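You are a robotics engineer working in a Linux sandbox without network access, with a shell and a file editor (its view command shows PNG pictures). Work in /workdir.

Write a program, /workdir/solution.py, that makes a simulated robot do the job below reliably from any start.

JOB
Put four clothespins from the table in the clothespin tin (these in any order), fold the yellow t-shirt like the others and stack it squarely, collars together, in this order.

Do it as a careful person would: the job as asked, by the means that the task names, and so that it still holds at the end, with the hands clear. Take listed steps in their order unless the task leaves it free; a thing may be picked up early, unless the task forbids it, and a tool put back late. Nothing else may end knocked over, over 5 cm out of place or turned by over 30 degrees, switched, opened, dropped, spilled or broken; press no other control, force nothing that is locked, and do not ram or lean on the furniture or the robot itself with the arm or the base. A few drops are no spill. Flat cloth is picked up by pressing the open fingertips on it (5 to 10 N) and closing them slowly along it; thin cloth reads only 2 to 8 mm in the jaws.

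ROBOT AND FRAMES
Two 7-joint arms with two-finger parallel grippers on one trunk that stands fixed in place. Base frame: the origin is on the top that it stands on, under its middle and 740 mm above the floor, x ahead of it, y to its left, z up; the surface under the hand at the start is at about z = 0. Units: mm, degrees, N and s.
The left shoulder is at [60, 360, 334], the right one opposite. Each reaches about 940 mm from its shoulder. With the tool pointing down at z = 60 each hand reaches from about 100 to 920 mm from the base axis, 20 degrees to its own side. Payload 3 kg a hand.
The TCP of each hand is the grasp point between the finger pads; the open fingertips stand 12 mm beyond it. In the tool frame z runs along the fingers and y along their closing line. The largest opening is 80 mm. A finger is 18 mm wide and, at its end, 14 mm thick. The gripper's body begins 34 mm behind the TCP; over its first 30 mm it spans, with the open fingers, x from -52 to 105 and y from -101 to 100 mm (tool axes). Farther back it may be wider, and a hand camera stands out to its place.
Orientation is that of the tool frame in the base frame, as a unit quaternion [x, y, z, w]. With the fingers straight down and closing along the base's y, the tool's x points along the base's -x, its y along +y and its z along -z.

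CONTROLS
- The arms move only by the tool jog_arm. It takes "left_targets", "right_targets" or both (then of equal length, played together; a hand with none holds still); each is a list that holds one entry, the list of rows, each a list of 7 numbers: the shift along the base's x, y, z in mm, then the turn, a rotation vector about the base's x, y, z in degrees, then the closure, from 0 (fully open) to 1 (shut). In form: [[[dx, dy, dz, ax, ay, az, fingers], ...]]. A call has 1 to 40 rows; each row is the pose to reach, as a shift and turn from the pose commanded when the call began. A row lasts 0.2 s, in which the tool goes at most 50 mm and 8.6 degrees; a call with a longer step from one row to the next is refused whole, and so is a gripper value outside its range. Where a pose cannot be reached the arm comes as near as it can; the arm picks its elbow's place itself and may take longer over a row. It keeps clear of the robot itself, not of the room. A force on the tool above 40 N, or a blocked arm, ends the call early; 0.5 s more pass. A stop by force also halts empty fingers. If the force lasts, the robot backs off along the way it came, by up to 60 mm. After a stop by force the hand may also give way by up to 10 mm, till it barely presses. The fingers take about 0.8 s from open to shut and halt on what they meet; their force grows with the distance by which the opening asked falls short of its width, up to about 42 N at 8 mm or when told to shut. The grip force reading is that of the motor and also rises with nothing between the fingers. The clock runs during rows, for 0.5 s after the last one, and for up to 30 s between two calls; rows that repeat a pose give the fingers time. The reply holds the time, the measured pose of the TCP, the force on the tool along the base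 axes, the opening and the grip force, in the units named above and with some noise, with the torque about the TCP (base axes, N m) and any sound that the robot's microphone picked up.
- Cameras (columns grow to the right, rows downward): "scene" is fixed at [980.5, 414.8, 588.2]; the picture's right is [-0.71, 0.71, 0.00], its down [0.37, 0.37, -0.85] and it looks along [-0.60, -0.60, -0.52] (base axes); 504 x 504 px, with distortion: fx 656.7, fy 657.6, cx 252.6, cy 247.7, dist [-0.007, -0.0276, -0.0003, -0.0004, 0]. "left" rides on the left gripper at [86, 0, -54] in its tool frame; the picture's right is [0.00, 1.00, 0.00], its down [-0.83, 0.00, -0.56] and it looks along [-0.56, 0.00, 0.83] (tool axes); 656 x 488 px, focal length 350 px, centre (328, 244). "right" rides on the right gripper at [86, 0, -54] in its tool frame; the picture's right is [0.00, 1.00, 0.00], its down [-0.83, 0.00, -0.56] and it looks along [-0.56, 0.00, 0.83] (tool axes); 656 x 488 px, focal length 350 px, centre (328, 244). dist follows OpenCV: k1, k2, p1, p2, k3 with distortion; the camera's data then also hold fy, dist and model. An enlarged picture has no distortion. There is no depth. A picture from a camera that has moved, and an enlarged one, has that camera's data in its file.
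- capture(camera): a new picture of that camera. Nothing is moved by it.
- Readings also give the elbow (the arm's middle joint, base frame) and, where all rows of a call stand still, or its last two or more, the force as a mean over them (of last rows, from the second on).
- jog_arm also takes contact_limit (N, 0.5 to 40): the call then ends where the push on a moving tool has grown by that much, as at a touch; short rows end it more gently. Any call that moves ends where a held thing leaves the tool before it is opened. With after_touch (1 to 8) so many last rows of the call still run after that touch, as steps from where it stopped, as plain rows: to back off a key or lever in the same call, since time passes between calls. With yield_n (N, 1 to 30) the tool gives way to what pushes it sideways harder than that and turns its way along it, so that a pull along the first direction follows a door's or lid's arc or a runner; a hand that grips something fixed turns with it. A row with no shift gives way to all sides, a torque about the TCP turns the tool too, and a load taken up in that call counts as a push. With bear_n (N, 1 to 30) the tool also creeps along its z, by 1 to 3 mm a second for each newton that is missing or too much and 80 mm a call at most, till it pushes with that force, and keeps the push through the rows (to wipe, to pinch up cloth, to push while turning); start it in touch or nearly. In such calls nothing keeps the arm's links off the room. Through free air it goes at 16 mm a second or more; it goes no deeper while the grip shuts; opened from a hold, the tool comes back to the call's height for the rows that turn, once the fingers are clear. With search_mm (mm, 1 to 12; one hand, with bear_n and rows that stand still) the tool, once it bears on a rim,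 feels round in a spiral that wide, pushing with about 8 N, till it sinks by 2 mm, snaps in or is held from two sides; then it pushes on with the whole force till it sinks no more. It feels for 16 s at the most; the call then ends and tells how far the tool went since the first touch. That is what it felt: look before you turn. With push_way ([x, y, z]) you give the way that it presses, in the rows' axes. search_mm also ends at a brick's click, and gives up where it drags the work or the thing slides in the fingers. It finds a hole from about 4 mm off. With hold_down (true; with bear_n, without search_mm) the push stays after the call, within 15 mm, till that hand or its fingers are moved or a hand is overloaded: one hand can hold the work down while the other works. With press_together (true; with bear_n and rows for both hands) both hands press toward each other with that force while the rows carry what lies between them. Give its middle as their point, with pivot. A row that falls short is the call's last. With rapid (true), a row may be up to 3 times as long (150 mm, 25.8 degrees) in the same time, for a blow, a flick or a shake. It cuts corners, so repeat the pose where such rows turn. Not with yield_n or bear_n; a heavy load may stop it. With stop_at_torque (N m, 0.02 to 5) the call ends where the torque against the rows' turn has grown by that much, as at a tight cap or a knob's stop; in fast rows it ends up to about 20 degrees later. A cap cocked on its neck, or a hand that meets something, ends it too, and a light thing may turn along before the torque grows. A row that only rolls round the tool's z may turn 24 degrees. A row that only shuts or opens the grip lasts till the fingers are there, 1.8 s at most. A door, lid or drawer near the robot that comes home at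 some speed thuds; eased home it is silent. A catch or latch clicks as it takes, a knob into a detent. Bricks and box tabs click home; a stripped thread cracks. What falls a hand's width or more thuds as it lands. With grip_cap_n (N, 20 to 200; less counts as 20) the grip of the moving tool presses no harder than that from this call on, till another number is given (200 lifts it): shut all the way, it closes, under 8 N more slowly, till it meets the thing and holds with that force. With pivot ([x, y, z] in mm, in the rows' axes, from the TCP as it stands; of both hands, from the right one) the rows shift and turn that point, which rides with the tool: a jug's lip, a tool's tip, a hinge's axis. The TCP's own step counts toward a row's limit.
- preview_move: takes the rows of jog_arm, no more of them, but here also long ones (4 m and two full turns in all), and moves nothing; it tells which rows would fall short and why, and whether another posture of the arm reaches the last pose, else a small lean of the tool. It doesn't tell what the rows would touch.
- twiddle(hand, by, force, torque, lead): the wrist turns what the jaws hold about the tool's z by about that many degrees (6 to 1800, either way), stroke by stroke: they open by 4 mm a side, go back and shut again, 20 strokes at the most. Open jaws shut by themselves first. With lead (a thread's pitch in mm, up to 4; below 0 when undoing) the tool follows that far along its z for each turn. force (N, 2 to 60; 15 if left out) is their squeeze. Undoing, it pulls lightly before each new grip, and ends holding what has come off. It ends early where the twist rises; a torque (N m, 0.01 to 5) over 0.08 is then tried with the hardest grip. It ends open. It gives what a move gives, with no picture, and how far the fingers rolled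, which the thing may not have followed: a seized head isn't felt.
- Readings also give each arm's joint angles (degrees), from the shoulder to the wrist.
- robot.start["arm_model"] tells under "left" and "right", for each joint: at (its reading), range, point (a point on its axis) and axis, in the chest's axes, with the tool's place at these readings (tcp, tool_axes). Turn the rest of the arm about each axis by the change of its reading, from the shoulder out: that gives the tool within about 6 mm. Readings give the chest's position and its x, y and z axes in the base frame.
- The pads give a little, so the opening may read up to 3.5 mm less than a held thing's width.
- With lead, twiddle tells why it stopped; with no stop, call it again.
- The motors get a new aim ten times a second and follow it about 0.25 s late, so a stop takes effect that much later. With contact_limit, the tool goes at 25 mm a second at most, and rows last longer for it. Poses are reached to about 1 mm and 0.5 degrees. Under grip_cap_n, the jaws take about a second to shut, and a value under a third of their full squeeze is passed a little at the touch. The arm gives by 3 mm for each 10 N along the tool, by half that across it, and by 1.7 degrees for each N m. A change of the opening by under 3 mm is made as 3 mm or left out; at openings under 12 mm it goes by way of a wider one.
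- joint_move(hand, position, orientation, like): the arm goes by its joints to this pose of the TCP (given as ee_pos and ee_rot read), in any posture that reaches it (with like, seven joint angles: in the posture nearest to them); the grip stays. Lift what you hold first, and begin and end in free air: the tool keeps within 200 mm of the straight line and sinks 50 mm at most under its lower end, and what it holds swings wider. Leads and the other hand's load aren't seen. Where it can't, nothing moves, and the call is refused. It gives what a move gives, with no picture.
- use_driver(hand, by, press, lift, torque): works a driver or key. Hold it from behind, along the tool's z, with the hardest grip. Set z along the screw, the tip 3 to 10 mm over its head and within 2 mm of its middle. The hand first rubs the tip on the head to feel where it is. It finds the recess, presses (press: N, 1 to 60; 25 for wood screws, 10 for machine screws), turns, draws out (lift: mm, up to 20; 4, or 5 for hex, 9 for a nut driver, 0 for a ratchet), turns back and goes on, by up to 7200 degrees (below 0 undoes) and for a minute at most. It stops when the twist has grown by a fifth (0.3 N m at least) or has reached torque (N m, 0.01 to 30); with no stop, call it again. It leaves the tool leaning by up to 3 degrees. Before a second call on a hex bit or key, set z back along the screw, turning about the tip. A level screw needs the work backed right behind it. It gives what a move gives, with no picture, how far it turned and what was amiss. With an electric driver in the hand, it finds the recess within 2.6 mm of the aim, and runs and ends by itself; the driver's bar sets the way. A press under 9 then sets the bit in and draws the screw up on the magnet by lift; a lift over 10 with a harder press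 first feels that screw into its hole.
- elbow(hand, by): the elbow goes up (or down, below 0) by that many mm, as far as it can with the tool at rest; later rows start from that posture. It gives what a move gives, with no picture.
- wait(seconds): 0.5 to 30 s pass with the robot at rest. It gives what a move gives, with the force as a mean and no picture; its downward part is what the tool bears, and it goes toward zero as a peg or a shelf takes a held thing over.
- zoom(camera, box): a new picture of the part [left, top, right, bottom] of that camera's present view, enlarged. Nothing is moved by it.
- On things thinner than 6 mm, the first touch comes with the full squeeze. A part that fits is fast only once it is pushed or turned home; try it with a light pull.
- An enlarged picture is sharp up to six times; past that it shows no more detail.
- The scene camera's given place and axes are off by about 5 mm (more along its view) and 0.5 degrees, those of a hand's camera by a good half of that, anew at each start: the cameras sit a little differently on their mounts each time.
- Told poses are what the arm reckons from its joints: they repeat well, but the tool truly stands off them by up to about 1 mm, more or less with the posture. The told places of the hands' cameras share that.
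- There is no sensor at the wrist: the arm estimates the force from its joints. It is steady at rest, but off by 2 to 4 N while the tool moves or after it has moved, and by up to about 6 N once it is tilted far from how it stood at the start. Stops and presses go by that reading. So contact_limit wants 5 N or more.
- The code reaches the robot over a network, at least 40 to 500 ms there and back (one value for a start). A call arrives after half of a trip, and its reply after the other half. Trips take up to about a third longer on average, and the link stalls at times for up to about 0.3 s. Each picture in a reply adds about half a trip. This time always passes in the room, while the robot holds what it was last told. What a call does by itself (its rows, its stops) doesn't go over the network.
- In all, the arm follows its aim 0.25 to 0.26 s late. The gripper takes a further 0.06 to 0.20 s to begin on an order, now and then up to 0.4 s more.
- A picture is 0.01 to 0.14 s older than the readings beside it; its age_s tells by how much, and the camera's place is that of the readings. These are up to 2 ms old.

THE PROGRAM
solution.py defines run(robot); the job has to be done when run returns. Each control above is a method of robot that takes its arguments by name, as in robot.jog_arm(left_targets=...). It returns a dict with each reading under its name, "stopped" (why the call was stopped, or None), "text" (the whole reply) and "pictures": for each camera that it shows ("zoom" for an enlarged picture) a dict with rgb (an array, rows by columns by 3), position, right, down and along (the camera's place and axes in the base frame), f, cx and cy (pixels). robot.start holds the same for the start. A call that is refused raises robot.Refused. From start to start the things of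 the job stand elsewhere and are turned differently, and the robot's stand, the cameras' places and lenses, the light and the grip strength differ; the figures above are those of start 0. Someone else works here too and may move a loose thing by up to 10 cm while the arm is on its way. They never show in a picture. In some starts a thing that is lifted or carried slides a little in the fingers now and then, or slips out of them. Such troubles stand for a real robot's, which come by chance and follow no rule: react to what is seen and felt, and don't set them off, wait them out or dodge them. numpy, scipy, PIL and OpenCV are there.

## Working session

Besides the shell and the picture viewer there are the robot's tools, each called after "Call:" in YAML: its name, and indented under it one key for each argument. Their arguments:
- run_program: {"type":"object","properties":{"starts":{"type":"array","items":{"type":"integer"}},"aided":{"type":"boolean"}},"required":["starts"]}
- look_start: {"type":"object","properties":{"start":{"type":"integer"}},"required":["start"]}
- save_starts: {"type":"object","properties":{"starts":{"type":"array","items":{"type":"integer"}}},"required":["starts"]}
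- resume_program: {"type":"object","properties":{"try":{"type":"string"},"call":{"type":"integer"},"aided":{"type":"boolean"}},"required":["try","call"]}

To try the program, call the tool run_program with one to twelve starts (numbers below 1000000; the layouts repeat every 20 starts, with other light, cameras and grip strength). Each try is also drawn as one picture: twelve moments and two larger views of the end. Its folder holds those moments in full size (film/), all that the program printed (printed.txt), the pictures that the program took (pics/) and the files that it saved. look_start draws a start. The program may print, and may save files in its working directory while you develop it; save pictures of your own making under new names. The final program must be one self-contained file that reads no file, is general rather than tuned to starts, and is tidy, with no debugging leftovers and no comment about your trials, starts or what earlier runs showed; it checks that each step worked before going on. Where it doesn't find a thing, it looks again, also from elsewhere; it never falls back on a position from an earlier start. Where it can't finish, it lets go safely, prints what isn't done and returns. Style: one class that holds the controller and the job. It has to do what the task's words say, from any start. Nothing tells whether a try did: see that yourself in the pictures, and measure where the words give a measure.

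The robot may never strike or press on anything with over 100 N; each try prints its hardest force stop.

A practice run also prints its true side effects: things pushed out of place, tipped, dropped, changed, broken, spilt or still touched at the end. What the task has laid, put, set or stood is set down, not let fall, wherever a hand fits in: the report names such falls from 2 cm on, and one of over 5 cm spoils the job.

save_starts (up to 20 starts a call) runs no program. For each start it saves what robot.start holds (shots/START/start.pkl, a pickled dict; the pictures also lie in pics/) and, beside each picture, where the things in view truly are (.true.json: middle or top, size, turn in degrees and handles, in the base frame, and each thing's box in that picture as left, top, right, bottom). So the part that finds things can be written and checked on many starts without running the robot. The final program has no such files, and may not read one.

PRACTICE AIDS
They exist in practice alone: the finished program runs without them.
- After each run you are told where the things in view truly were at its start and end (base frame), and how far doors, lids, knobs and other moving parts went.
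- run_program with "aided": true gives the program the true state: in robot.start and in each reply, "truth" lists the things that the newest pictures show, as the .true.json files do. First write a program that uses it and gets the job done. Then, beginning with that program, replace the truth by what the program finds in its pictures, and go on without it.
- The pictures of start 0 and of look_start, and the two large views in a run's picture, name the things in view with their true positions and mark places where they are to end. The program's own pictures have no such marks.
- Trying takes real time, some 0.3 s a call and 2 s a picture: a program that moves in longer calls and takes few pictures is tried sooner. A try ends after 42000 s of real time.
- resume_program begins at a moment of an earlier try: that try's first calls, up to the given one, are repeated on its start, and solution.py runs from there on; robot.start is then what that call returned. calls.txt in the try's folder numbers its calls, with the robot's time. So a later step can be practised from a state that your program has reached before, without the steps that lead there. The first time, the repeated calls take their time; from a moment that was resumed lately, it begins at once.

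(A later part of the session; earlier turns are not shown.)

Call:
run_program:
  starts: [142,143,145,146,147,154]

```text
start 142: the program ran to its end; ended at 447 s after 181 calls; force stops 0; side effects: none; picture: runs/017_start142/film.png
truly, at the start (base frame, mm): clothespin middle [658.0, -242.0, 8.0], turned 9.0 degrees; pin tin top [401.0, -220.0, 4.0], turned 86.0 degrees; clothespin middle [523.0, -186.0, 8.0], turned 61.0 degrees; clothespin middle [641.0, -173.0, 8.0], turned 1.0 degrees; clothespin middle [609.0, -95.0, 8.0], turned 0.0 degrees; yellow t-shirt middle [501.0, 173.0, 34.0], its own corners (two of the hem, then the upper outer ends) [[432.0, 173.0, 2.0], [489.0, 173.0, 1.0], [530.0, 79.0, 1.0], [442.0, 255.0, 5.0]], the middle of its top edge [592.0, 168.0, 2.0], 21% lying open; clothespin tin middle [401.0, -220.0, 25.0], turned 86.0 degrees; folded blue t-shirt middle [558.0, 451.0, 31.0], turned 104.0 degrees; folded green t-shirt middle [548.0, 438.0, 10.0], turned 101.0 degrees
truly, at the end (base frame, mm): clothespin middle [409.0, -216.0, 12.0], turned 87.0 degrees; pin tin top [399.0, -216.0, 4.0], turned 85.0 degrees; clothespin middle [390.0, -178.0, 38.0], turned 85.0 degrees; clothespin middle [408.0, -218.0, 28.0], turned 87.0 degrees; clothespin middle [390.0, -223.0, 35.0], turned 85.0 degrees; yellow t-shirt middle [571.0, 459.0, 55.0], its own corners (two of the hem, then the upper outer ends) [[489.0, 419.0, 56.0], [497.0, 466.0, 52.0], [515.0, 429.0, 65.0], [594.0, 453.0, 55.0]], the middle of its top edge [469.0, 421.0, 45.0], 27% lying open; folded blue t-shirt middle [573.0, 458.0, 31.0], turned 102.0 degrees; folded green t-shirt middle [545.0, 441.0, 10.0], turned 100.0 degrees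; clothespin tin middle [399.0, -216.0, 25.0], turned 85.0 degrees
1 push_pile jog_arm real1 t=399.3 1r  R[546. 101.  20.] w79.9 F[-4.  0.  1.] j[ 36.  46.   9. 105.  62.  15.  78.]  
#162 push_pile jog_arm real1 t=401.0 4r  R[547. 101. 190.] w79.9 F[-3.  0.  3.] j[ 43.  24.  -1. 113.  47.  27.  98.]  
#163 withdraw jog_arm real4 t=405.7 20r  R[ 480. -380.  270.] w79.9 F[-3. -0.  0.] j[ 13. -18. -15. 147.  -6.  50. -58.]  
#164 look_at_pile jog_arm real2 t=408.0 8r  L[607. 231. 404.] w34.4 F[-2. -1. -0.] j[ 4. 11.  9. 91.  2. 93. 13.]  
#165 look_at_pile capture real1 
SHIRT 165 t 408.0 up True rect [565. 236.] 173 [220. 186.] 0.94
PILE 165 [562. 236.] 173
#166 push_pile jog_arm real3 t=412.3 17r  L[545.  90.  50.] w79.6 F[ 1. -2. -2.] j[ 20.  37.  16. 111. -44.  58. -30.]  
#167 push_pile jog_arm real1 t=413.8 4r  L[547. 115.  19.] w79.6 F[ 1. -1. -1.] j[ 19.  39.  14. 113. -47.  54. -29.]  
#168 push_pile jog_arm real102 t=423.8 12r {'contact_limit': 15} L[583. 346.  18.] w79.6 F[ 0. -2. -1.] j[  3.  35.   4. 119. -44.  47. -33.]  
#169 push_pile jog_arm real2 t=424.7 1r  L[589. 322.  18.] w79.6 F[ 1. -1. -1.] j[  5.  36.   6. 117. -43.  49. -32.]  
#170 push_pile jog_arm real1 t=426.2 4r  L[589. 322. 191.] w79.6 F[ 0. -2. -2.] j[  3.  15.  10. 120. -33.  63. -44.]  
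#171 look_at_pile jog_arm real2 t=428.9 10r  L[608. 450. 405.] w79.6 F[-1. -0. -2.] j[-7. 10. -2. 93. -2. 94. -8.]  
#172 look_at_pile capture real1 
SHIRT 172 t 428.9 up True rect [561. 456.] 192 [222. 186.] 0.93
PILE 172 [558. 455.] 192
#173 hover_at_tin jog_arm real2 t=431.8 9r  R[ 357. -385.  125.] w23.9 F[-2. -1.  1.] j[ 14. -16. -25. 174. -19.  22.   8.]  
#174 hover_at_tin capture real1 
#175 hover_at_tin jog_arm real1 t=433.5 2r  R[ 364. -384.   77.] w23.9 F[-3.  1.  0.] j[ 25.  -1. -30. 172.   0.   9.  -4.]  
#176 slide_tin jog_arm real1 t=435.2 1r {'contact_limit': 12} R[ 365. -385.   50.] w23.9 F[-2. -1.  0.] j[ 17.   8. -12. 169.  31.   4. -26.]  
#177 slide_tin jog_arm real2 t=436.5 1r  R[ 365. -385.   50.] w2.5 F[-2. -1.  0.] j[ 17.   8. -13. 169.  31.   4. -26.]  
#178 slide_tin jog_arm real7 t=440.4 15r  R[ 440. -222.   49.] w21.4 F[-1. -1.  0.] j[ 21.  15.  -1. 154.   0.  11. -65.]  
#179 slide_tin jog_arm real3 t=443.7 13r  R[ 488. -188.  276.] w21.4 F[-1.  2. -3.] j[ 20.   2.  -1. 122.   8.  78.  16.]  
#180 slide_tin capture real1 
#181 withdraw jog_arm real2 t=446.5 8r  L[480. 380. 270.] w79.6 F[ 0. -1.  0.] j[ -2. -17.  -1. 147.  -0.  50. -62.] R[ 480. -381.  270.] w21.4 F[-1.  1. -1.] j[ 12. -18. -14. 147.  -6.  50. -59.]  
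END 446.5

start 143: the program ran to its end; ended at 489 s after 193 calls; force stops 0; side effects: none; picture: runs/017_start143/film.png
truly, at the start (base frame, mm): clothespin middle [641.0, -240.0, 8.0], turned -7.0 degrees; pin tin top [379.0, -204.0, 4.0], turned 67.0 degrees; clothespin middle [647.0, -148.0, 8.0], turned 12.0 degrees; clothespin middle [630.0, -196.0, 8.0], turned 6.0 degrees; clothespin middle [512.0, -199.0, 8.0], turned 108.0 degrees; yellow t-shirt middle [489.0, 167.0, 34.0], its own corners (two of the hem, then the upper outer ends) [[558.0, 167.0, 2.0], [501.0, 167.0, 1.0], [460.0, 261.0, 1.0], [548.0, 85.0, 5.0]], the middle of its top edge [398.0, 172.0, 2.0], 21% lying open; clothespin tin middle [379.0, -204.0, 25.0], turned 67.0 degrees
truly, at the end (base frame, mm): clothespin middle [389.0, -212.0, 12.0], turned 65.0 degrees; pin tin top [379.0, -205.0, 4.0], turned 66.0 degrees; clothespin middle [374.0, -207.0, 12.0], turned 65.0 degrees; clothespin middle [387.0, -212.0, 28.0], turned 66.0 degrees; clothespin middle [370.0, -205.0, 28.0], turned 66.0 degrees; yellow t-shirt middle [577.0, 578.0, 54.0], its own corners (two of the hem, then the upper outer ends) [[495.0, 560.0, 51.0], [499.0, 612.0, 50.0], [514.0, 593.0, 57.0], [537.0, 627.0, 50.0]], the middle of its top edge [471.0, 584.0, 40.0], 27% lying open; clothespin tin middle [379.0, -205.0, 25.0], turned 66.0 degrees; folded blue t-shirt middle [587.0, 576.0, 31.0], turned 84.0 degrees; folded green t-shirt middle [553.0, 579.0, 10.0], turned 84.0 degrees
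 row 4 (left hand): the force on the tool changed by as much as was asked; the commanded pose now lies on the row's line, as far along as the tool got
#177 push_pile jog_arm real1 t=445.3 1r  L[617. 151.  19.] w80.0 F[2. 1. 1.] j[ 16.  46.  12.  99. -40.  60. -31.]  
#178 push_pile jog_arm real29 t=450.4 16r {'contact_limit': 15} L[609. 243.  20.] w80.0 F[2. 1. 2.] j[ 10.  40.   9. 110. -43.  53. -32.] stopped in row 5 (left hand): the force on the tool changed by as much as was asked; the commanded pose now lies on the row's line, as far along as the tool got stopped in row 5 (left hand): the force on the tool changed by as much as was asked; the commanded pose now lies on the row's line, as far along as the tool got
#179 push_pile jog_arm real1 t=451.4 1r  L[613. 210.  18.] w80.0 F[1. 2. 2.] j[ 12.  42.  10. 106. -41.  56. -32.]  
#180 push_pile jog_arm real73 t=462.8 13r {'contact_limit': 15} L[573. 469.  19.] w80.0 F[ 2. -2.  2.] j[ -4.  32.  -4. 126. -62.  31. -44.]  
#181 push_pile jog_arm real1 t=463.8 1r  L[572. 443.  19.] w80.0 F[1. 3. 2.] j[ -2.  32.  -3. 127. -61.  33. -42.]  
#182 push_pile jog_arm real1 t=465.5 4r  L[572. 444. 190.] w80.0 F[3. 1. 1.] j[ -4.   8.   2. 133. -45.  46. -62.]  
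#183 look_at_pile jog_arm real2 t=468.7 12r  L[628. 575. 404.] w80.0 F[-0. -1.  0.] j[-13.  20.  -8.  80.  -3.  96. -20.]  
#184 look_at_pile capture real1 
SHIRT 184 t 468.7 up True rect [573. 579.] 176 [221. 188.] 0.94
PILE 184 [585. 576.] 175
#185 hover_at_tin jog_arm real2 t=472.0 9r  R[ 360. -389.  124.] w24.1 F[-1.  0.  0.] j[-14. -15.  11. 174.   8.  21. -10.]  
#186 hover_at_tin capture real1 
#187 hover_at_tin jog_arm real2 t=475.2 2r  R[ 368. -385.   76.] w24.1 F[-1.  0. -0.] j[-17.  -0.  13. 172.   2.   9.  -7.]  
#188 slide_tin jog_arm real1 t=477.1 1r {'contact_limit': 12} R[ 367. -386.   50.] w24.1 F[-0.  0.  2.] j[-14.   7.   6. 170.  -9.   3.   1.]  
#189 slide_tin jog_arm real1 t=478.3 1r  R[ 367. -386.   50.] w2.3 F[1. 0. 2.] j[-11.   7.   3. 170. -10.   3.   3.]  
#190 slide_tin jog_arm real5 t=481.9 13r  R[ 417. -221.   50.] w22.3 F[ 0. -0. -0.] j[ -6.  15.  21. 156. -28.  11. -25.]  
#191 slide_tin jog_arm real2 t=485.0 11r  R[ 486. -175.  276.] w22.3 F[-2. -1.  1.] j[-17.   3.  38. 122.   6.  78.  19.]  
#192 slide_tin capture real1 
#193 withdraw jog_arm real2 t=488.9 8r  L[480. 381. 270.] w80.0 F[0. 0. 1.] j[ -3. -17.  -0. 147.   0.  50. -63.] R[ 481. -379.  270.] w22.3 F[-3.  2.  0.] j[-23. -18.  20. 147.   8.  50. -69.]  
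END 488.9

start 145: the program ran to its end; ended at 468 s after 179 calls; force stops 0; side effects: none; picture: runs/017_start145/film.png
truly, at the start (base frame, mm): clothespin middle [647.0, -223.0, 8.0], turned -14.0 degrees; pin tin top [377.0, -223.0, 4.0], turned 110.0 degrees; clothespin middle [653.0, -122.0, 8.0], turned 9.0 degrees; clothespin middle [509.0, -146.0, 8.0], turned 88.0 degrees; clothespin middle [658.0, -166.0, 8.0], turned 3.0 degrees; yellow t-shirt middle [499.0, 170.0, 34.0], its own corners (two of the hem, then the upper outer ends) [[491.0, 132.0, 2.0], [478.0, 189.0, 2.0], [487.0, 269.0, 1.0], [555.0, 133.0, 1.0]], the middle of its top edge [498.0, 208.0, 54.0], 18% lying open; clothespin tin middle [377.0, -223.0, 25.0], turned 110.0 degrees
truly, at the end (base frame, mm): clothespin middle [390.0, -223.0, 12.0], turned 110.0 degrees; pin tin top [378.0, -223.0, 4.0], turned 110.0 degrees; clothespin middle [373.0, -226.0, 12.0], turned 110.0 degrees; clothespin middle [388.0, -219.0, 28.0], turned 110.0 degrees; clothespin middle [372.0, -230.0, 28.0], turned 110.0 degrees; yellow t-shirt middle [499.0, 503.0, 55.0], its own corners (two of the hem, then the upper outer ends) [[428.0, 433.0, 62.0], [405.0, 497.0, 51.0], [493.0, 522.0, 49.0], [514.0, 499.0, 47.0]], the middle of its top edge [408.0, 461.0, 49.0], 25% lying open; folded blue t-shirt middle [495.0, 494.0, 31.0], turned 115.0 degrees; folded green t-shirt middle [488.0, 490.0, 10.0], turned 116.0 degrees; clothespin tin middle [378.0, -223.0, 25.0], turned 110.0 degrees

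#163 push_pile jog_arm real27 t=430.2 10r {'contact_limit': 15} L[572. 270.  21.] w79.8 F[-1. -1.  0.] j[ -2.  38.  19. 116. -47.  56. -23.] stopped in row 4 (left hand): the force on the tool changed by as much as was asked; the commanded pose now lies on the row's line, as far along as the tool got stopped in row 4 (left hand): the force on the tool changed by as much as was asked; the commanded pose now lies on the row's line, as far along as the tool got
#164 push_pile jog_arm real1 t=431.3 1r  L[579. 241.  18.] w79.8 F[-1. -1. -1.] j[ -0.  40.  20. 112. -46.  58. -23.]  
#165 push_pile jog_arm real59 t=438.7 8r {'contact_limit': 15} L[547. 398.  19.] w79.8 F[ 0. -3. -1.] j[-12.  34.  13. 123. -45.  50. -23.]  
#166 push_pile jog_arm real2 t=439.8 1r  L[560. 377.  19.] w79.8 F[-2. -0. -0.] j[-10.  35.  14. 120. -43.  53. -22.]  
#167 push_pile jog_arm real1 t=441.5 4r  L[559. 377. 190.] w79.8 F[ 0. -2. -1.] j[-12.  13.  19. 123. -30.  66. -35.]  
#168 look_at_pile jog_arm real2 t=444.2 8r  L[542. 491. 405.] w79.8 F[-0. -2. -1.] j[-22.  -1.   8. 106.  -4.  90. -13.]  
#169 look_at_pile capture real1 
SHIRT 169 t 444.2 up True rect [496. 496.] 202 [212. 183.] 0.92
PILE 169 [499. 489.] 206
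#170 hover_at_tin jog_arm real3 t=447.5 9r  R[ 360. -385.  126.] w23.9 F[1. 0. 2.] j[-14. -15.  13. 174.   9.  21. -11.]  
#171 hover_at_tin capture real1 
#172 hover_at_tin jog_arm real2 t=449.8 2r  R[ 366. -383.   75.] w23.9 F[0. 1. 1.] j[-19.  -0.  14. 172.  -0.   8.  -4.]  
#173 slide_tin jog_arm real2 t=451.8 1r {'contact_limit': 12} R[ 366. -383.   50.] w23.9 F[-1.  0.  1.] j[-14.   7.   5. 170. -16.   3.   7.]  
#174 slide_tin jog_arm real2 t=453.1 1r  R[ 366. -383.   50.] w2.3 F[-1.  0.  1.] j[-14.   7.   5. 170. -16.   3.   7.]  
#175 slide_tin jog_arm real8 t=457.8 18r  R[ 417. -211.   50.] w22.4 F[-1.  0.  1.] j[-15.  17.  29. 155. -38.  14. -60.]  
#176 slide_tin jog_arm real3 t=462.1 16r  R[ 486. -194.  275.] w22.4 F[ 1.  2. -0.] j[-32.   3.  51. 123.   6.  78.  17.]  
#177 slide_tin capture real1 
#178 withdraw jog_arm real2 t=465.6 8r  L[480. 380. 269.] w79.8 F[-1.  0. -0.] j[-11. -17.   8. 147.   3.  50. -65.] R[ 480. -380.  270.] w22.4 F[0. 1. 2.] j[-31. -20.  28. 147.  12.  51. -72.]  
#179 withdraw joint_move real1 t=467.6 {'hand': 'right', 'position': [479.8, -379.9, 270.2], 'orientation': [-0.501, 0.866, -0.002, 0.001], 'like': [0, -17, 0, 143, 0, 52, -60]} R[ 480. -380.  270.] w22.4 F[-0.  0.  2.] j[ -1. -17.  -2. 147.  -1.  50. -62.]  
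END 467.6

start 146: the program ran to its end; ended at 1257 s after 448 calls; force stops 15, the hardest at 75 N; side effects: tee pile was pushed out of place; tee pile was pushed out of place; picture: runs/017_start146/film.png
truly, at the start (base frame, mm): clothespin middle [644.0, -181.0, 8.0], turned 5.0 degrees; pin tin top [385.0, -235.0, 4.0], turned 122.0 degrees; clothespin middle [505.0, -170.0, 8.0], turned 85.0 degrees; clothespin middle [559.0, -60.0, 8.0], turned -15.0 degrees; clothespin middle [663.0, -228.0, 8.0], turned -5.0 degrees; yellow t-shirt middle [501.0, 173.0, 34.0], its own corners (two of the hem, then the upper outer ends) [[433.0, 173.0, 2.0], [489.0, 173.0, 1.0], [530.0, 79.0, 1.0], [442.0, 255.0, 5.0]], the middle of its top edge [592.0, 168.0, 2.0], 21% lying open; clothespin tin middle [385.0, -235.0, 25.0], turned 122.0 degrees
truly, at the end (base frame, mm): clothespin middle [397.0, -219.0, 12.0], turned 122.0 degrees; pin tin top [396.0, -234.0, 4.0], turned 123.0 degrees; clothespin middle [388.0, -239.0, 12.0], turned 123.0 degrees; clothespin middle [415.0, -243.0, 28.0], turned 125.0 degrees; clothespin middle [390.0, -240.0, 28.0], turned 123.0 degrees; yellow t-shirt middle [323.0, -43.0, 27.0], its own corners (two of the hem, then the upper outer ends) [[358.0, -79.0, 2.0], [316.0, 27.0, 6.0], [321.0, -13.0, 24.0], [316.0, -114.0, 1.0]], the middle of its top edge [280.0, -11.0, 13.0], 15% lying open; folded blue t-shirt middle [506.0, 328.0, 10.0], turned 92.0 degrees; clothespin tin middle [396.0, -234.0, 25.0], turned 123.0 degrees; folded green t-shirt middle [411.0, 113.0, 10.0], turned 165.0 degrees
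ngs are from after the stop); the commanded pose is now the measured one
Not done: putting the pile back (a move fell short: stopped in row 3 (left hand): the force on the tool passed its limit at 55 N (the readings are from after the stop); the commanded pose is now the measured one).
#436 let_go jog_arm real2 t=1224.5 4r  L[515. 177. 129.] w80.0 F[-0.  0.  0.] j[-29.  17.  49. 138. -25.  33. -48.] R[ 481. -380.  268.] w79.6 F[ 2. -0. -1.] j[  7. -17. -10. 147.  -4.  50. -60.]  stops so far: 15, the hardest at 75 N
#437 withdraw jog_arm real2 t=1226.6 6r  L[480. 379. 270.] w80.0 F[-1. -0. -1.] j[-45. -23.  41. 146.  19.  53. -78.]  stops so far: 15, the hardest at 75 N
#438 withdraw joint_move real3 t=1229.0 {'hand': 'left', 'position': [479.7, 379.4, 270.4], 'orientation': [0.5, 0.866, -0.004, 0.002], 'like': [0, -17, 0, 143, 0, 52, -60]} L[480. 379. 271.] w80.0 F[-1.  1.  1.] j[ -1. -17.  -2. 147.   0.  50. -63.]  stops so far: 15, the hardest at 75 N
#439 hover_at_tin jog_arm real7 t=1234.4 9r  R[ 354. -387.  125.] w24.2 F[ 1. -1.  0.] j[-66. -48.  81. 169.  72.  51. -51.]  stops so far: 15, the hardest at 75 N
#440 hover_at_tin capture real1 
#441 hover_at_tin jog_arm real2 t=1236.9 2r  R[ 368. -387.   76.] w24.2 F[ 0. -1.  1.] j[-82. -43.  99. 164.  81.  43. -59.]  stops so far: 15, the hardest at 75 N
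#442 slide_tin jog_arm real2 t=1238.8 1r {'contact_limit': 12} R[ 369. -388.   50.] w24.2 F[ 1. -1.  1.] j[-90. -44. 108. 162.  88.  41. -63.]  stops so far: 15, the hardest at 75 N
#443 slide_tin jog_arm real2 t=1240.2 1r  R[ 369. -388.   50.] w2.7 F[ 1. -1.  1.] j[-90. -44. 108. 162.  88.  41. -63.]  stops so far: 15, the hardest at 75 N
#444 slide_tin jog_arm real14 t=1245.3 20r  R[ 427. -207.   50.] w21.4 F[ 0. -2. -0.] j[ -81.  -39.  117.  148.   74.   36. -151.]  stops so far: 15, the hardest at 75 N
#445 slide_tin jog_arm real5 t=1250.0 18r  R[ 486. -199.  276.] w21.4 F[ 2. -0. -2.] j[-83. -55.  83. 118.  47. 102. -20.]  stops so far: 15, the hardest at 75 N
#446 slide_tin capture real1 
#447 withdraw jog_arm real4 t=1253.8 9r  R[ 479. -381.  269.] w21.4 F[ 2. -0. -0.] j[-73. -43.  66. 144.  44.  65. -97.]  stops so far: 15, the hardest at 75 N
#448 withdraw joint_move real4 t=1257.0 {'hand': 'right', 'position': [479.4, -380.6, 269.2], 'orientation': [-0.503, 0.864, 0.003, 0.0], 'like': [0, -17, 0, 143, 0, 52, -60]} R[ 480. -381.  270.] w21.4 F[-0. -0.  2.] j[ -0. -17.  -2. 147.  -0.  50. -63.]  stops so far: 15, the hardest at 75 N
END 1257.0

start 147: the program ran to its end; ended at 480 s after 190 calls; force stops 0; side effects: none; picture: runs/017_start147/film.png
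truly, at the start (base frame, mm): clothespin middle [574.0, -52.0, 8.0], turned -33.0 degrees; pin tin top [435.0, -190.0, 4.0], turned 80.0 degrees; clothespin middle [649.0, -157.0, 8.0], turned -2.0 degrees; clothespin middle [626.0, -212.0, 8.0], turned -3.0 degrees; clothespin middle [539.0, -201.0, 8.0], turned 100.0 degrees; yellow t-shirt middle [491.0, 170.0, 34.0], its own corners (two of the hem, then the upper outer ends) [[499.0, 208.0, 2.0], [512.0, 151.0, 2.0], [503.0, 71.0, 1.0], [435.0, 207.0, 1.0]], the middle of its top edge [492.0, 132.0, 54.0], 18% lying open; clothespin tin middle [435.0, -190.0, 25.0], turned 80.0 degrees
truly, at the end (base frame, mm): clothespin middle [447.0, -189.0, 12.0], turned 82.0 degrees; pin tin top [435.0, -190.0, 4.0], turned 82.0 degrees; clothespin middle [426.0, -187.0, 12.0], turned 82.0 degrees; clothespin middle [446.0, -188.0, 28.0], turned 83.0 degrees; clothespin middle [425.0, -187.0, 28.0], turned 83.0 degrees; yellow t-shirt middle [524.0, 599.0, 54.0], its own corners (two of the hem, then the upper outer ends) [[444.0, 560.0, 52.0], [445.0, 620.0, 52.0], [472.0, 577.0, 66.0], [487.0, 641.0, 51.0]], the middle of its top edge [420.0, 566.0, 39.0], 27% lying open; clothespin tin middle [435.0, -190.0, 25.0], turned 82.0 degrees; folded blue t-shirt middle [533.0, 594.0, 31.0], turned 98.0 degrees; folded green t-shirt middle [505.0, 579.0, 10.0], turned 100.0 degrees
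4 push_pile jog_arm real19 t=439.1 19r {'contact_limit': 15} L[585. 192.  20.] w79.8 F[-0.  2.  2.] j[ 14.  40.  10. 110. -42.  54. -30.] stopped in row 5 (left hand): the force on the tool changed by as much as was asked; the commanded pose now lies on the row's line, as far along as the tool got stopped in row 5 (left hand): the force on the tool changed by as much as was asked; the commanded pose now lies on the row's line, as far along as the tool got
#175 push_pile jog_arm real1 t=440.0 1r  L[587. 175.  18.] w79.8 F[-1.  1.  3.] j[ 15.  41.  11. 108. -41.  55. -29.]  
#176 push_pile jog_arm real85 t=453.3 16r {'contact_limit': 15} L[553. 487.  21.] w79.4 F[-1. -3.  8.] j[ -5.  32.  -4. 127. -52.  36. -39.]  
#177 push_pile jog_arm real3 t=454.2 1r  L[557. 465.  16.] w79.8 F[-2.  1.  2.] j[ -3.  32.  -3. 126. -51.  37. -37.]  
#178 push_pile jog_arm real1 t=455.9 4r  L[558. 463. 190.] w79.8 F[-2.  2.  1.] j[ -5.   9.   1. 130. -38.  53. -54.]  
#179 look_at_pile jog_arm real2 t=458.6 10r  L[576. 592. 404.] w79.8 F[-0.  0.  0.] j[-14.  11.  -9.  92.  -5.  92. -22.]  
#180 look_at_pile capture real1 
SHIRT 180 t 458.6 up True rect [515. 597.] 191 [223. 192.] 0.93
PILE 180 [528. 594.] 192
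#181 hover_at_tin jog_arm real2 t=462.1 9r  R[ 352. -386.  125.] w23.9 F[-0. -0.  2.] j[-37. -20.  43. 174.  33.  25. -27.]  
#182 hover_at_tin capture real1 
#183 hover_at_tin jog_arm real1 t=464.1 2r  R[ 365. -388.   77.] w23.9 F[ 0. -1. -2.] j[-56.  -1.  52. 172.   4.   9.  -9.]  
#184 slide_tin jog_arm real1 t=465.9 1r {'contact_limit': 12} R[ 365. -389.   50.] w23.9 F[ 0. -1.  0.] j[-45.  10.  26. 168. -47.   5.  27.]  
#185 slide_tin jog_arm real1 t=467.2 1r  R[ 365. -389.   50.] w2.7 F[ 0. -1.  0.] j[-45.  10.  26. 168. -47.   5.  27.]  
#186 slide_tin jog_arm real6 t=471.1 15r  R[ 476. -191.   50.] w21.7 F[ 0. -2. -0.] j[-33.  31.  47. 141. -55.  28. -21.]  
#187 slide_tin jog_arm real2 t=474.5 13r  R[ 524. -156.  276.] w21.7 F[-0. -3.  0.] j[-36.  18.  61. 113.  -5.  80.  29.]  
#188 slide_tin capture real1 
#189 withdraw jog_arm real2 t=477.5 8r  L[480. 379. 269.] w79.8 F[1. 0. 2.] j[ -2. -17.  -1. 147.  -0.  50. -62.] R[ 480. -379.  270.] w21.7 F[-0. -1.  0.] j[-46. -23.  43. 146.  19.  53. -78.]  
#190 withdraw joint_move real2 t=479.7 {'hand': 'right', 'position': [479.9, -379.4, 270.0], 'orientation': [-0.5, 0.866, 0.0, -0.001], 'like': [0, -17, 0, 143, 0, 52, -60]} R[ 480. -379.  270.] w21.7 F[ 1. -2.  1.] j[ -1. -17.  -2. 147.  -0.  50. -62.]  
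END 479.7

start 154: the program ran to its end; ended at 402 s after 181 calls; force stops 0; side effects: none; picture: runs/017_start154/film.png
truly, at the start (base frame, mm): clothespin middle [631.0, -244.0, 8.0], turned -12.0 degrees; pin tin top [427.0, -202.0, 4.0], turned 70.0 degrees; clothespin middle [648.0, -56.0, 8.0], turned 32.0 degrees; clothespin middle [637.0, -180.0, 8.0], turned -13.0 degrees; clothespin middle [538.0, -138.0, 8.0], turned 81.0 degrees; yellow t-shirt middle [489.0, 167.0, 34.0], its own corners (two of the hem, then the upper outer ends) [[558.0, 167.0, 2.0], [501.0, 167.0, 1.0], [460.0, 260.0, 1.0], [548.0, 85.0, 5.0]], the middle of its top edge [398.0, 172.0, 2.0], 21% lying open; clothespin tin middle [427.0, -202.0, 25.0], turned 70.0 degrees
truly, at the end (base frame, mm): clothespin middle [436.0, -206.0, 12.0], turned 73.0 degrees; pin tin top [428.0, -203.0, 4.0], turned 72.0 degrees; clothespin middle [420.0, -199.0, 12.0], turned 73.0 degrees; clothespin middle [436.0, -204.0, 28.0], turned 72.0 degrees; clothespin middle [418.0, -199.0, 28.0], turned 71.0 degrees; yellow t-shirt middle [522.0, 512.0, 54.0], its own corners (two of the hem, then the upper outer ends) [[446.0, 503.0, 50.0], [453.0, 547.0, 51.0], [484.0, 467.0, 65.0], [496.0, 472.0, 49.0]], the middle of its top edge [413.0, 541.0, 40.0], 27% lying open; folded blue t-shirt middle [525.0, 515.0, 31.0], turned 81.0 degrees; folded green t-shirt middle [495.0, 520.0, 10.0], turned 78.0 degrees; clothespin tin middle [428.0, -203.0, 25.0], turned 72.0 degrees
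163 [542. 246.] 194
#164 push_pile jog_arm real3 t=364.0 14r  L[577. 104.  50.] w79.7 F[-1. -0.  1.] j[ 17.  43.  17. 100. -34.  67. -23.]  
#165 push_pile jog_arm real1 t=365.3 4r  L[571. 129.  19.] w79.7 F[-0. -2.  1.] j[ 16.  44.  15. 104. -36.  62. -21.]  
#166 push_pile jog_arm real83 t=374.1 15r {'contact_limit': 15} L[516. 314.  20.] w79.7 F[-1. -2. -0.] j[  4.  29.   8. 132. -52.  43. -26.] stopped in row 11 (left hand): the force on the tool changed by as much as was asked; the commanded pose now lies on the row's line, as far along as the tool got stopped in row 11 (left hand): the force on the tool changed by as much as was asked; the commanded pose now lies on the row's line, as far along as the tool got
#167 push_pile jog_arm real1 t=374.8 1r  L[519. 287.  19.] w79.7 F[-0.  1.  0.] j[  5.  30.  10. 130. -49.  45. -25.]  
#168 push_pile jog_arm real41 t=380.5 6r {'contact_limit': 15} L[484. 409.  19.] w79.7 F[-1. -4. -0.] j[ -1.  24.  -2. 142. -77.  30. -28.]  
#169 push_pile jog_arm real1 t=381.2 1r  L[480. 384.  18.] w79.7 F[-0. -1.  1.] j[  1.  24.   0. 142. -74.  31. -28.]  
#170 push_pile jog_arm real1 t=382.6 4r  L[480. 384. 190.] w79.7 F[ 0. -1.  0.] j[ -0.  -6.   5. 151. -45.  43. -58.]  
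#171 look_at_pile jog_arm real2 t=385.7 13r  L[549. 514. 404.] w79.7 F[ 1. -0.  1.] j[-11.   2.  -5. 104.  -4.  90. -15.]  
#172 look_at_pile capture real1 
SHIRT 172 t 385.7 up True rect [508. 516.] 170 [231. 185.] 0.94
PILE 172 [504. 516.] 170
#173 hover_at_tin jog_arm real2 t=388.3 9r  R[ 357. -386.  125.] w24.1 F[0. 0. 2.] j[ 14. -16. -25. 174. -19.  22.   8.]  
#174 hover_at_tin capture real1 
#175 hover_at_tin jog_arm real1 t=389.9 2r  R[ 367. -390.   76.] w24.1 F[ 0. -0.  1.] j[ 24.  -0. -30. 171.   1.   9.  -7.]  
#176 slide_tin jog_arm real1 t=391.5 1r {'contact_limit': 12} R[ 366. -390.   50.] w24.1 F[1. 0. 0.] j[ 16.   8. -13. 169.  30.   4. -28.]  
#177 slide_tin jog_arm real2 t=392.6 1r  R[ 367. -390.   50.] w2.7 F[ 2. -1.  2.] j[ 14.   8. -11. 169.  32.   3. -29.]  
#178 slide_tin jog_arm real6 t=396.0 13r  R[ 468. -212.   50.] w21.7 F[ 2. -2.  1.] j[ 25.  18.  -4. 149.   3.  14. -54.]  
#179 slide_tin jog_arm real2 t=398.9 12r  R[ 515. -170.  275.] w21.7 F[2. 0. 2.] j[ 26.   7.  -6. 115.   9.  80.  16.]  
#180 slide_tin capture real1 
#181 withdraw jog_arm real2 t=401.5 8r  L[479. 380. 270.] w79.7 F[ 0. -0.  1.] j[ -1. -17.  -2. 147.  -1.  50. -62.] R[ 480. -380.  270.] w21.7 F[0. 2. 2.] j[ 19. -18. -21. 147.  -8.  51. -57.]  
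END 401.5
```

```bash
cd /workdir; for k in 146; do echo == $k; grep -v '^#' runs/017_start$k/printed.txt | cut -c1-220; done
```

```text
== 146
PIN 8 [558. -64.] -13 0.0 True
PIN 19 [ 504. -172.] 83 0.0 True
PIN 30 [ 664. -232.] -5 0.0 True
PIN 41 [ 644. -184.] 3 0.0 True
SHIRT 59 t 114.5 up True rect [494. 172.] 221 [159. 233.] 0.78
HEM 59 (array([408., 169.]), np.float64(33.0)) -0.2 [ 271. 1156. 1143.] area 28624
SHIRT 66 t 138.8 up True rect [570.  45.] 180 [204. 286.] 0.79
SHIRT 71 t 154.6 up True rect [558. -14.] 173 [213. 375.] 0.78
SHIRT 81 t 179.4 up False rect [542.  -5.] 178 [293. 499.] 0.64
SHIRT 91 t 213.1 up True rect [534.  31.] 181 [332. 456.] 0.69
HEM 91 (array([372.,   7.]), np.float64(4.0)) 1.1 [94.  6. 20.] area 104512
SHIRT 102 t 245.5 up False rect [481. -58.] 171 [378. 237.] 0.84
SHIRT 112 t 283.4 up False rect [464.  -6.] 180 [405. 386.] 0.79
HEM 112 (array([262.,  -3.]), np.float64(0.0)) 1.12 [22.  8.  5.] area 124232
MIDDLE [262.  -4.] -0.1
REACH left 87 [154. 154. 154. 156. 158. 158. 158. 156. 156. 156. 165. 173. 181. 183. 187. 191. 175. 135.]
SHIRT 119 t 308.7 up False rect [460. -47.] 177 [409. 287.] 0.83
REACH right 82 [80. 74. 82. 86. 88. 90. 92. 92. 94. 94. 95. 93. 93. 93. 93. 93. 93. 91.]
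SHIRT 126 t 328.4 up False rect [455.   3.] 182 [418. 189.] 0.92
SHIRT 133 t 350.3 up True rect [274.  -8.] 180 [216. 188.] 0.95
NEAT True
PILE 135 [518. 527.] 212
PILE 142 [556.  -2.] 181
SHIRT 145 t 399.9 up True rect [274.  -7.] 180 [216. 190.] 0.94
NEAT True
DRAW 145 [274.  -7.] 180 0 pile [556.  -2.]
SHIRT 152 t 422.0 up True rect [561.  -1.] 183 [195. 193.] 0.94
DRAW 152 [551.  -2.] 183 42 pile [617.  -1.]
SHIRT 159 t 442.8 up True rect [622.  -4.] 181 [206. 198.] 0.94
NEAT False
STACK False (array([-7., -3.]), np.float64(0.0264890193939209))
The shirt does not lie as it should; folding it anew.
SHIRT 162 t 449.1 up True rect [616.  -9.] 180 [212. 206.] 0.92
SHIRT 170 t 475.9 up True rect [341.   9.] 203 [189. 202.] 0.78
PILE 172 [636.   1.] 185
PILE 181 [607. 242.] 185
PILE 188 [518. 527.] 207
SHIRT 191 t 543.7 up True rect [332.   5.] 204 [203. 216.] 0.77
HEM 191 (array([221.,   9.]), np.float64(27.0)) -0.09 [ 229.  139. 1194.] area 33832
SHIRT 198 t 569.2 up True rect [582.  47.] 190 [181. 303.] 0.8
SHIRT 203 t 591.0 up False rect [549. -10.] 163 [173. 367.] 0.79
SHIRT 213 t 618.2 up False rect [591.   2.] 181 [220. 496.] 0.51
SHIRT 223 t 645.6 up True rect [543.   2.] 164 [364. 375.] 0.81
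HEM 223 (array([569., 190.]), np.float64(-105.0)) 1.0 [55.  4. 17.] area 110764
SHIRT 233 t 675.6 up False rect [481.  -2.] 180 [402. 448.] 0.73
HEM 233 (array([280.,  -5.]), np.float64(-1.0)) 1.08 [25.  5. 10.] area 130896
MIDDLE [280.  -2.] -3.1
REACH left 87 [160. 161. 160. 159. 160. 161. 160. 159. 160. 161. 205. 218. 231. 240. 230. 202. 175. 127.]
SHIRT 240 t 703.2 up False rect [464. -69.] 177 [419. 288.] 0.79
REACH right 89 [86. 85. 86. 85. 86. 85. 86. 85. 84. 85. 84. 86. 85. 86. 85. 85. 84. 84.]
SHIRT 247 t 724.2 up False rect [466. -15.] 177 [419. 178.] 0.94
SHIRT 254 t 747.7 up True rect [283. -13.] 174 [213. 184.] 0.9
NEAT True
PILE 256 [518. 527.] 207
PILE 263 [546. -32.] 178
SHIRT 266 t 797.7 up True rect [282. -13.] 174 [213. 184.] 0.9
NEAT True
DRAW 266 [282. -13.] 174 0 pile [546. -32.]
SHIRT 273 t 820.1 up True rect [550. -40.] 180 [196. 192.] 0.91
DRAW 273 [540. -40.] 180 42 pile [602. -35.]
SHIRT 281 t 844.0 up True rect [608. -28.] 178 [197. 188.] 0.93
NEAT False
STACK False (array([-9.,  7.]), np.float64(-0.39124298095703125))
The shirt does not lie as it should; folding it anew.
SHIRT 284 t 851.9 up True rect [607. -32.] 178 [203. 195.] 0.92
SHIRT 291 t 874.2 up True rect [338. -12.] 180 [144. 196.] 0.78
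PILE 293 [635. -45.] 171
PILE 302 [581. 212.] 189
PILE 309 [498. 498.] 181
PILE 316 [507. 323.] 183
Folding the shirt: a move fell short: stopped in row 3 (left hand): the force on the tool passed its limit at 61 N (the readings are from after the stop); the commanded pose is now the measured one
SHIRT 323 t 976.8 up True rect [328. -36.] 180 [144. 188.] 0.78
PILE 325 [507. 322.] 182
Folding the shirt: a move fell short: stopped in row 3 (left hand): the force on the tool passed its limit at 75 N (the readings are from after the stop); the commanded pose is now the measured one
SHIRT 331 t 994.4 up True rect [328. -36.] 180 [144. 188.] 0.78
PILE 333 [508. 322.] 181
Folding the shirt: a move fell short: stopped in row 3 (left hand): the force on the tool passed its limit at 61 N (the readings are from after the stop); the commanded pose is now the measured one
SHIRT 340 t 1014.5 up True rect [328. -36.] 180 [144. 188.] 0.78
PILE 342 [508. 321.] 181
Folding the shirt: a move fell short: stopped in row 3 (left hand): the force on the tool passed its limit at 54 N (the readings are from after the stop); the commanded pose is now the measured one
SHIRT 348 t 1031.8 up True rect [328. -36.] 180 [144. 188.] 0.78
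PILE 350 [508. 323.] 184
Folding the shirt: a move fell short: stopped in row 3 (left hand): the force on the tool passed its limit at 40 N (the readings are from after the stop); the commanded pose is now the measured one
SHIRT 357 t 1050.3 up True rect [327. -38.] 170 [149. 183.] 0.77
PILE 359 [507. 322.] 183
Folding the shirt: a move fell short: stopped in row 3 (left hand): the force on the tool passed its limit at 56 N (the readings are from after the stop); the commanded pose is now the measured one
SHIRT 365 t 1067.4 up True rect [328. -36.] 180 [144. 188.] 0.78
PILE 367 [508. 322.] 183
Folding the shirt: a move fell short: stopped in row 3 (left hand): the force on the tool passed its limit at 40 N (the readings are from after the stop); the commanded pose is now the measured one
SHIRT 374 t 1087.3 up True rect [328. -36.] 180 [144. 188.] 0.78
PILE 376 [508. 322.] 183
Folding the shirt: a move fell short: stopped in row 3 (left hand): the force on the tool passed its limit at 41 N (the readings are from after the stop); the commanded pose is now the measured one
SHIRT 382 t 1104.9 up True rect [328. -38.] 170 [149. 183.] 0.77
PILE 384 [508. 323.] 183
Folding the shirt: a move fell short: stopped in row 3 (left hand): the force on the tool passed its limit at 56 N (the readings are from after the stop); the commanded pose is now the measured one
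SHIRT 391 t 1125.3 up True rect [328. -38.] 170 [149. 184.] 0.77
PILE 393 [508. 323.] 183
Folding the shirt: a move fell short: stopped in row 3 (left hand): the force on the tool passed its limit at 61 N (the readings are from after the stop); the commanded pose is now the measured one
SHIRT 399 t 1142.6 up True rect [327. -39.] 170 [149. 183.] 0.77
PILE 401 [507. 323.] 182
Folding the shirt: a move fell short: stopped in row 3 (left hand): the force on the tool passed its limit at 52 N (the readings are from after the stop); the commanded pose is now the measured one
SHIRT 408 t 1161.7 up True rect [328. -36.] 180 [144. 188.] 0.78
PILE 410 [508. 323.] 183
Folding the shirt: a move fell short: stopped in row 3 (left hand): the force on the tool passed its limit at 40 N (the readings are from after the stop); the commanded pose is now the measured one
SHIRT 416 t 1179.2 up True rect [327. -39.] 170 [150. 183.] 0.77
PILE 418 [508. 323.] 183
Folding the shirt: a move fell short: stopped in row 3 (left hand): the force on the tool passed its limit at 40 N (the readings are from after the stop); the commanded pose is now the measured one
SHIRT 425 t 1199.8 up True rect [328. -38.] 170 [150. 183.] 0.77
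PILE 427 [508. 322.] 183
Not done: folding and stacking the shirt (a move fell short: stopped in row 3 (left hand): the force on the tool passed its limit at 75 N (the readings are from after the stop); the commanded pose is now the measured one
PILE 433 [508. 323.] 183
Not done: putting the pile back (a move fell short: stopped in row 3 (left hand): the force on the tool passed its limit at 55 N (the readings are from after the stop); the commanded pose is now the measured one).
END 1257.0
```

```bash
cd /workdir; for k in 142 143 145 147 154; do echo == $k; grep -v '^#' runs/017_start$k/printed.txt | cut -c1-160 | grep -v '^PIN.*True'; done
```

```text
== 142
SHIRT 61 t 90.3 up True rect [493. 177.] 222 [161. 236.] 0.77
HEM 61 (array([412., 168.]), np.float64(34.0)) -0.16 [ 271. 1156. 1138.] area 29332
SHIRT 68 t 113.3 up True rect [551.  43.] 196 [218. 301.] 0.74
SHIRT 73 t 129.1 up True rect [541.  -9.] 180 [186. 362.] 0.86
SHIRT 82 t 151.9 up False rect [539.   0.] 180 [299. 502.] 0.62
SHIRT 93 t 181.2 up True rect [518.  -0.] 178 [330. 476.] 0.7
HEM 93 (array([355.,   8.]), np.float64(-1.0)) 1.11 [96.  3. 23.] area 109316
SHIRT 102 t 207.7 up False rect [487. -67.] 170 [383. 250.] 0.82
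SHIRT 113 t 246.2 up False rect [467.  15.] 177 [419. 402.] 0.77
HEM 113 (array([256.,   7.]), np.float64(-2.0)) 1.06 [11.  9. 15.] area 129460
MIDDLE [256.   3.] 1.9
REACH left 87 [156. 154. 149. 150. 152. 153. 154. 156. 155. 156. 158. 168. 176. 181. 189. 194. 196. 163.]
SHIRT 120 t 270.4 up False rect [462. -41.] 178 [424. 292.] 0.82
REACH right 86 [82. 81. 85. 86. 88. 89. 88. 89. 89. 90. 89. 89. 88. 89. 89. 88. 85. 85.]
SHIRT 127 t 289.9 up False rect [458.  18.] 183 [437. 180.] 0.92
SHIRT 134 t 315.8 up True rect [282.  10.] 187 [229. 184.] 0.88
NEAT True
PILE 136 [559. 450.] 193
PILE 143 [558.  53.] 189
SHIRT 146 t 355.2 up True rect [282.  10.] 187 [229. 185.] 0.88
NEAT True
DRAW 146 [282.  10.] 187 0 pile [558.  53.]
SHIRT 153 t 375.5 up True rect [562.  54.] 189 [220. 185.] 0.94
NEAT True
STACK True (array([4., 1.]), np.float64(0.37204456329345703))
SHIRT 155 t 376.7 up True rect [562.  54.] 189 [220. 186.] 0.93
PILE 155 [558.  53.] 190
SHIRT 165 t 408.0 up True rect [565. 236.] 173 [220. 186.] 0.94
PILE 165 [562. 236.] 173
SHIRT 172 t 428.9 up True rect [561. 456.] 192 [222. 186.] 0.93
PILE 172 [558. 455.] 192
END 446.5
== 143
PIN 15 [526. 244.] -45 0.0 False
SHIRT 63 t 107.8 up True rect [514. 177.] 222 [209. 241.] 0.74
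HEM 63 (array([598., 182.]), np.float64(-158.0)) -0.02 [ 242.  113. 1157.] area 37344
SHIRT 70 t 132.7 up False rect [567.  97.] 180 [218. 190.] 0.86
SHIRT 75 t 149.4 up True rect [555. -25.] 180 [226. 334.] 0.68
SHIRT 80 t 167.6 up True rect [567.  14.] 168 [215. 359.] 0.71
SHIRT 91 t 194.9 up True rect [542.  -2.] 180 [320. 504.] 0.64
SHIRT 101 t 220.2 up False rect [541.  33.] 184 [331. 463.] 0.72
HEM 101 (array([380.,  14.]), np.float64(6.0)) 1.11 [89.  2. 23.] area 109828
SHIRT 110 t 246.8 up False rect [492. -23.] 180 [432. 466.] 0.71
HEM 110 (array([277.,   3.]), np.float64(-1.0)) 1.11 [-3.  3.  4.] area 143516
MIDDLE [277.   2.] -0.5
REACH left 87 [159. 159. 157. 157. 157. 158. 160. 160. 160. 160. 160. 173. 183. 191. 199. 207. 212. 196.]
SHIRT 120 t 275.9 up False rect [484. -81.] 179 [443. 334.] 0.74
REACH right 89 [85. 83. 83. 85. 85. 86. 86. 86. 86. 84. 84. 85. 85. 85. 85. 85. 86. 84.]
SHIRT 127 t 296.7 up False rect [485.  -6.] 180 [442. 179.] 0.95
SHIRT 134 t 318.4 up True rect [322.  -2.] 177 [222. 183.] 0.9
NEAT True
PILE 136 [579. 575.] 177
PILE 145 [604. -14.] 178
SHIRT 148 t 368.6 up True rect [322.  -3.] 177 [224. 183.] 0.89
NEAT True
DRAW 148 [322.  -3.] 177 0 pile [604. -14.]
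SHIRT 156 t 391.2 up True rect [608. -12.] 178 [222. 189.] 0.93
NEAT True
STACK True (array([-12.,   2.]), np.float64(-0.8584060668945312))
SHIRT 158 t 392.8 up True rect [609. -12.] 178 [220. 189.] 0.93
PILE 158 [620. -14.] 178
SHIRT 173 t 434.5 up True rect [595. 243.] 185 [221. 187.] 0.94
PILE 173 [607. 242.] 184
SHIRT 184 t 468.7 up True rect [573. 579.] 176 [221. 188.] 0.94
PILE 184 [585. 576.] 175
END 488.9
== 145
SHIRT 59 t 108.9 up False rect [501. 175.] 136 [198. 178.] 0.78
HEM 59 (array([474.,  71.]), np.float64(39.0)) -0.23 [ 250.  154. 1175.] area 27500
SHIRT 66 t 133.0 up False rect [554.  13.] 192 [187. 367.] 0.79
SHIRT 71 t 149.5 up False rect [554.   0.] 180 [176. 384.] 0.75
SHIRT 80 t 173.6 up False rect [562.   3.] 178 [286. 525.] 0.61
SHIRT 91 t 207.1 up False rect [534.   4.] 176 [322. 473.] 0.68
HEM 91 (array([375.,   8.]), np.float64(-4.0)) 1.06 [101.   9.  24.] area 104256
SHIRT 101 t 238.5 up False rect [482.  19.] 182 [413. 406.] 0.77
HEM 101 (array([274.,   7.]), np.float64(1.0)) 1.09 [15.  9. 14.] area 128468
MIDDLE [274.   5.] 4.7
REACH left 87 [155. 153. 154. 154. 154. 155. 155. 155. 155. 155. 155. 159. 165. 171. 178. 184. 193. 172.]
SHIRT 108 t 260.7 up False rect [476. -34.] 180 [424. 292.] 0.81
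REACH right 85 [87. 89. 90. 90. 91. 91. 91. 90. 90. 90. 89. 87. 84. 84. 82. 79. 78. 77.]
SHIRT 115 t 285.5 up False rect [476.  23.] 186 [436. 180.] 0.91
SHIRT 122 t 307.8 up True rect [311.   5.] 192 [211. 182.] 0.9
NEAT True
PILE 124 [494. 491.] 210
PILE 133 [576.  61.] 191
SHIRT 136 t 354.3 up True rect [311.   5.] 192 [211. 182.] 0.9
NEAT True
DRAW 136 [311.   5.] 192 0 pile [576.  61.]
SHIRT 143 t 375.0 up True rect [575.  68.] 187 [211. 181.] 0.93
NEAT True
STACK True (array([0., 8.]), np.float64(4.034927845001221))
SHIRT 145 t 376.8 up True rect [575.  68.] 187 [210. 181.] 0.94
PILE 145 [576.  61.] 191
SHIRT 156 t 409.8 up True rect [563. 246.] 176 [212. 181.] 0.94
PILE 156 [562. 239.] 180
SHIRT 169 t 444.2 up True rect [496. 496.] 202 [212. 183.] 0.92
PILE 169 [499. 489.] 206
END 467.6
== 147
SHIRT 59 t 93.1 up False rect [493. 166.] 136 [204. 169.] 0.82
HEM 59 (array([592., 182.]), np.float64(-138.0)) -0.22 [ 269.  205. 1155.] area 28160
SHIRT 66 t 117.2 up False rect [564.  56.] 180 [196. 272.] 0.78
SHIRT 71 t 133.9 up False rect [558. -26.] 180 [176. 332.] 0.76
SHIRT 76 t 150.8 up True rect [555.  -2.] 170 [199. 390.] 0.67
SHIRT 87 t 179.1 up False rect [554.  -8.] 181 [286. 524.] 0.63
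SHIRT 97 t 202.8 up True rect [540. -27.] 179 [336. 457.] 0.7
HEM 97 (array([375.,  -1.]), np.float64(-4.0)) 1.07 [90.  8. 19.] area 107132
SHIRT 106 t 228.8 up False rect [505. -49.] 172 [395. 278.] 0.8
SHIRT 117 t 269.3 up False rect [483.  -5.] 181 [429. 452.] 0.72
HEM 117 (array([274.,   1.]), np.float64(2.0)) 1.06 [ 3.  7. 11.] area 139792
MIDDLE [274.  -1.] 3.9
REACH left 87 [157. 158. 157. 159. 158. 159. 159. 159. 159. 157. 158. 168. 175. 183. 192. 197. 202. 182.]
SHIRT 124 t 288.0 up False rect [482. -60.] 182 [431. 345.] 0.73
REACH right 86 [75. 78. 80. 83. 85. 86. 87. 87. 88. 88. 89. 88. 89. 89. 90. 89. 91. 92.]
SHIRT 131 t 306.6 up False rect [476.   8.] 183 [439. 180.] 0.92
SHIRT 138 t 326.4 up True rect [298.  -1.] 185 [227. 180.] 0.92
NEAT True
PILE 140 [528. 592.] 193
PILE 147 [584.  33.] 188
SHIRT 150 t 372.1 up True rect [298.  -2.] 185 [227. 180.] 0.92
NEAT True
DRAW 150 [298.  -2.] 185 0 pile [584.  33.]
SHIRT 157 t 392.1 up True rect [586.  39.] 187 [221. 190.] 0.93
NEAT True
STACK True (array([-12.,   5.]), np.float64(1.0050854682922363))
SHIRT 159 t 394.1 up True rect [587.  37.] 186 [221. 191.] 0.93
PILE 159 [600.  33.] 187
SHIRT 171 t 429.0 up True rect [567. 253.] 183 [222. 190.] 0.93
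PILE 171 [579. 248.] 184
SHIRT 180 t 458.6 up True rect [515. 597.] 191 [223. 192.] 0.93
PILE 180 [528. 594.] 192
END 479.7
== 154
PIN 30 [ 636. -180.] -13 0.0 False
SHIRT 67 t 90.6 up True rect [492. 161.] 222 [164. 239.] 0.77
HEM 67 (array([575., 180.]), np.float64(-141.0)) -0.16 [ 272. 1156. 1137.] area 30288
SHIRT 74 t 111.7 up True rect [547.  45.] 180 [206. 294.] 0.73
SHIRT 79 t 125.5 up True rect [537.  -6.] 163 [211. 370.] 0.7
SHIRT 89 t 147.1 up True rect [543. -12.] 181 [313. 506.] 0.64
SHIRT 100 t 172.4 up False rect [530.  36.] 185 [337. 473.] 0.71
HEM 100 (array([368.,   0.]), np.float64(8.0)) 1.08 [83.  3. 25.] area 112248
SHIRT 109 t 197.2 up False rect [488.  12.] 177 [439. 431.] 0.76
HEM 109 (array([270.,  -3.]), np.float64(-1.0)) 1.07 [-8.  7.  8.] area 143332
MIDDLE [270.  -3.] -2.4
REACH left 87 [163. 161. 160. 161. 162. 161. 162. 163. 163. 164. 165. 192. 217. 228. 236. 239. 238. 201.]
SHIRT 116 t 221.4 up False rect [480. -65.] 177 [444. 272.] 0.85
REACH right 92 [83. 81. 82. 83. 82. 83. 82. 82. 81. 82. 81. 82. 81. 81. 82. 81. 80. 79.]
SHIRT 123 t 242.0 up False rect [482. -21.] 177 [444. 180.] 0.95
SHIRT 130 t 263.4 up True rect [303. -12.] 182 [239. 184.] 0.88
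NEAT True
PILE 132 [500. 514.] 171
PILE 141 [591.   5.] 184
SHIRT 144 t 308.9 up True rect [304. -12.] 182 [237. 185.] 0.88
NEAT True
DRAW 144 [304. -12.] 182 0 pile [591.   5.]
SHIRT 152 t 330.4 up True rect [595.   6.] 183 [229. 185.] 0.93
NEAT True
STACK True (array([5., 1.]), np.float64(0.137070894241333))
SHIRT 154 t 331.3 up True rect [595.   6.] 183 [228. 185.] 0.93
PILE 154 [590.   5.] 184
SHIRT 163 t 360.5 up True rect [546. 248.] 194 [230. 185.] 0.93
PILE 163 [542. 246.] 194
SHIRT 172 t 385.7 up True rect [508. 516.] 170 [231. 185.] 0.94
PILE 172 [504. 516.] 170
END 401.5
```

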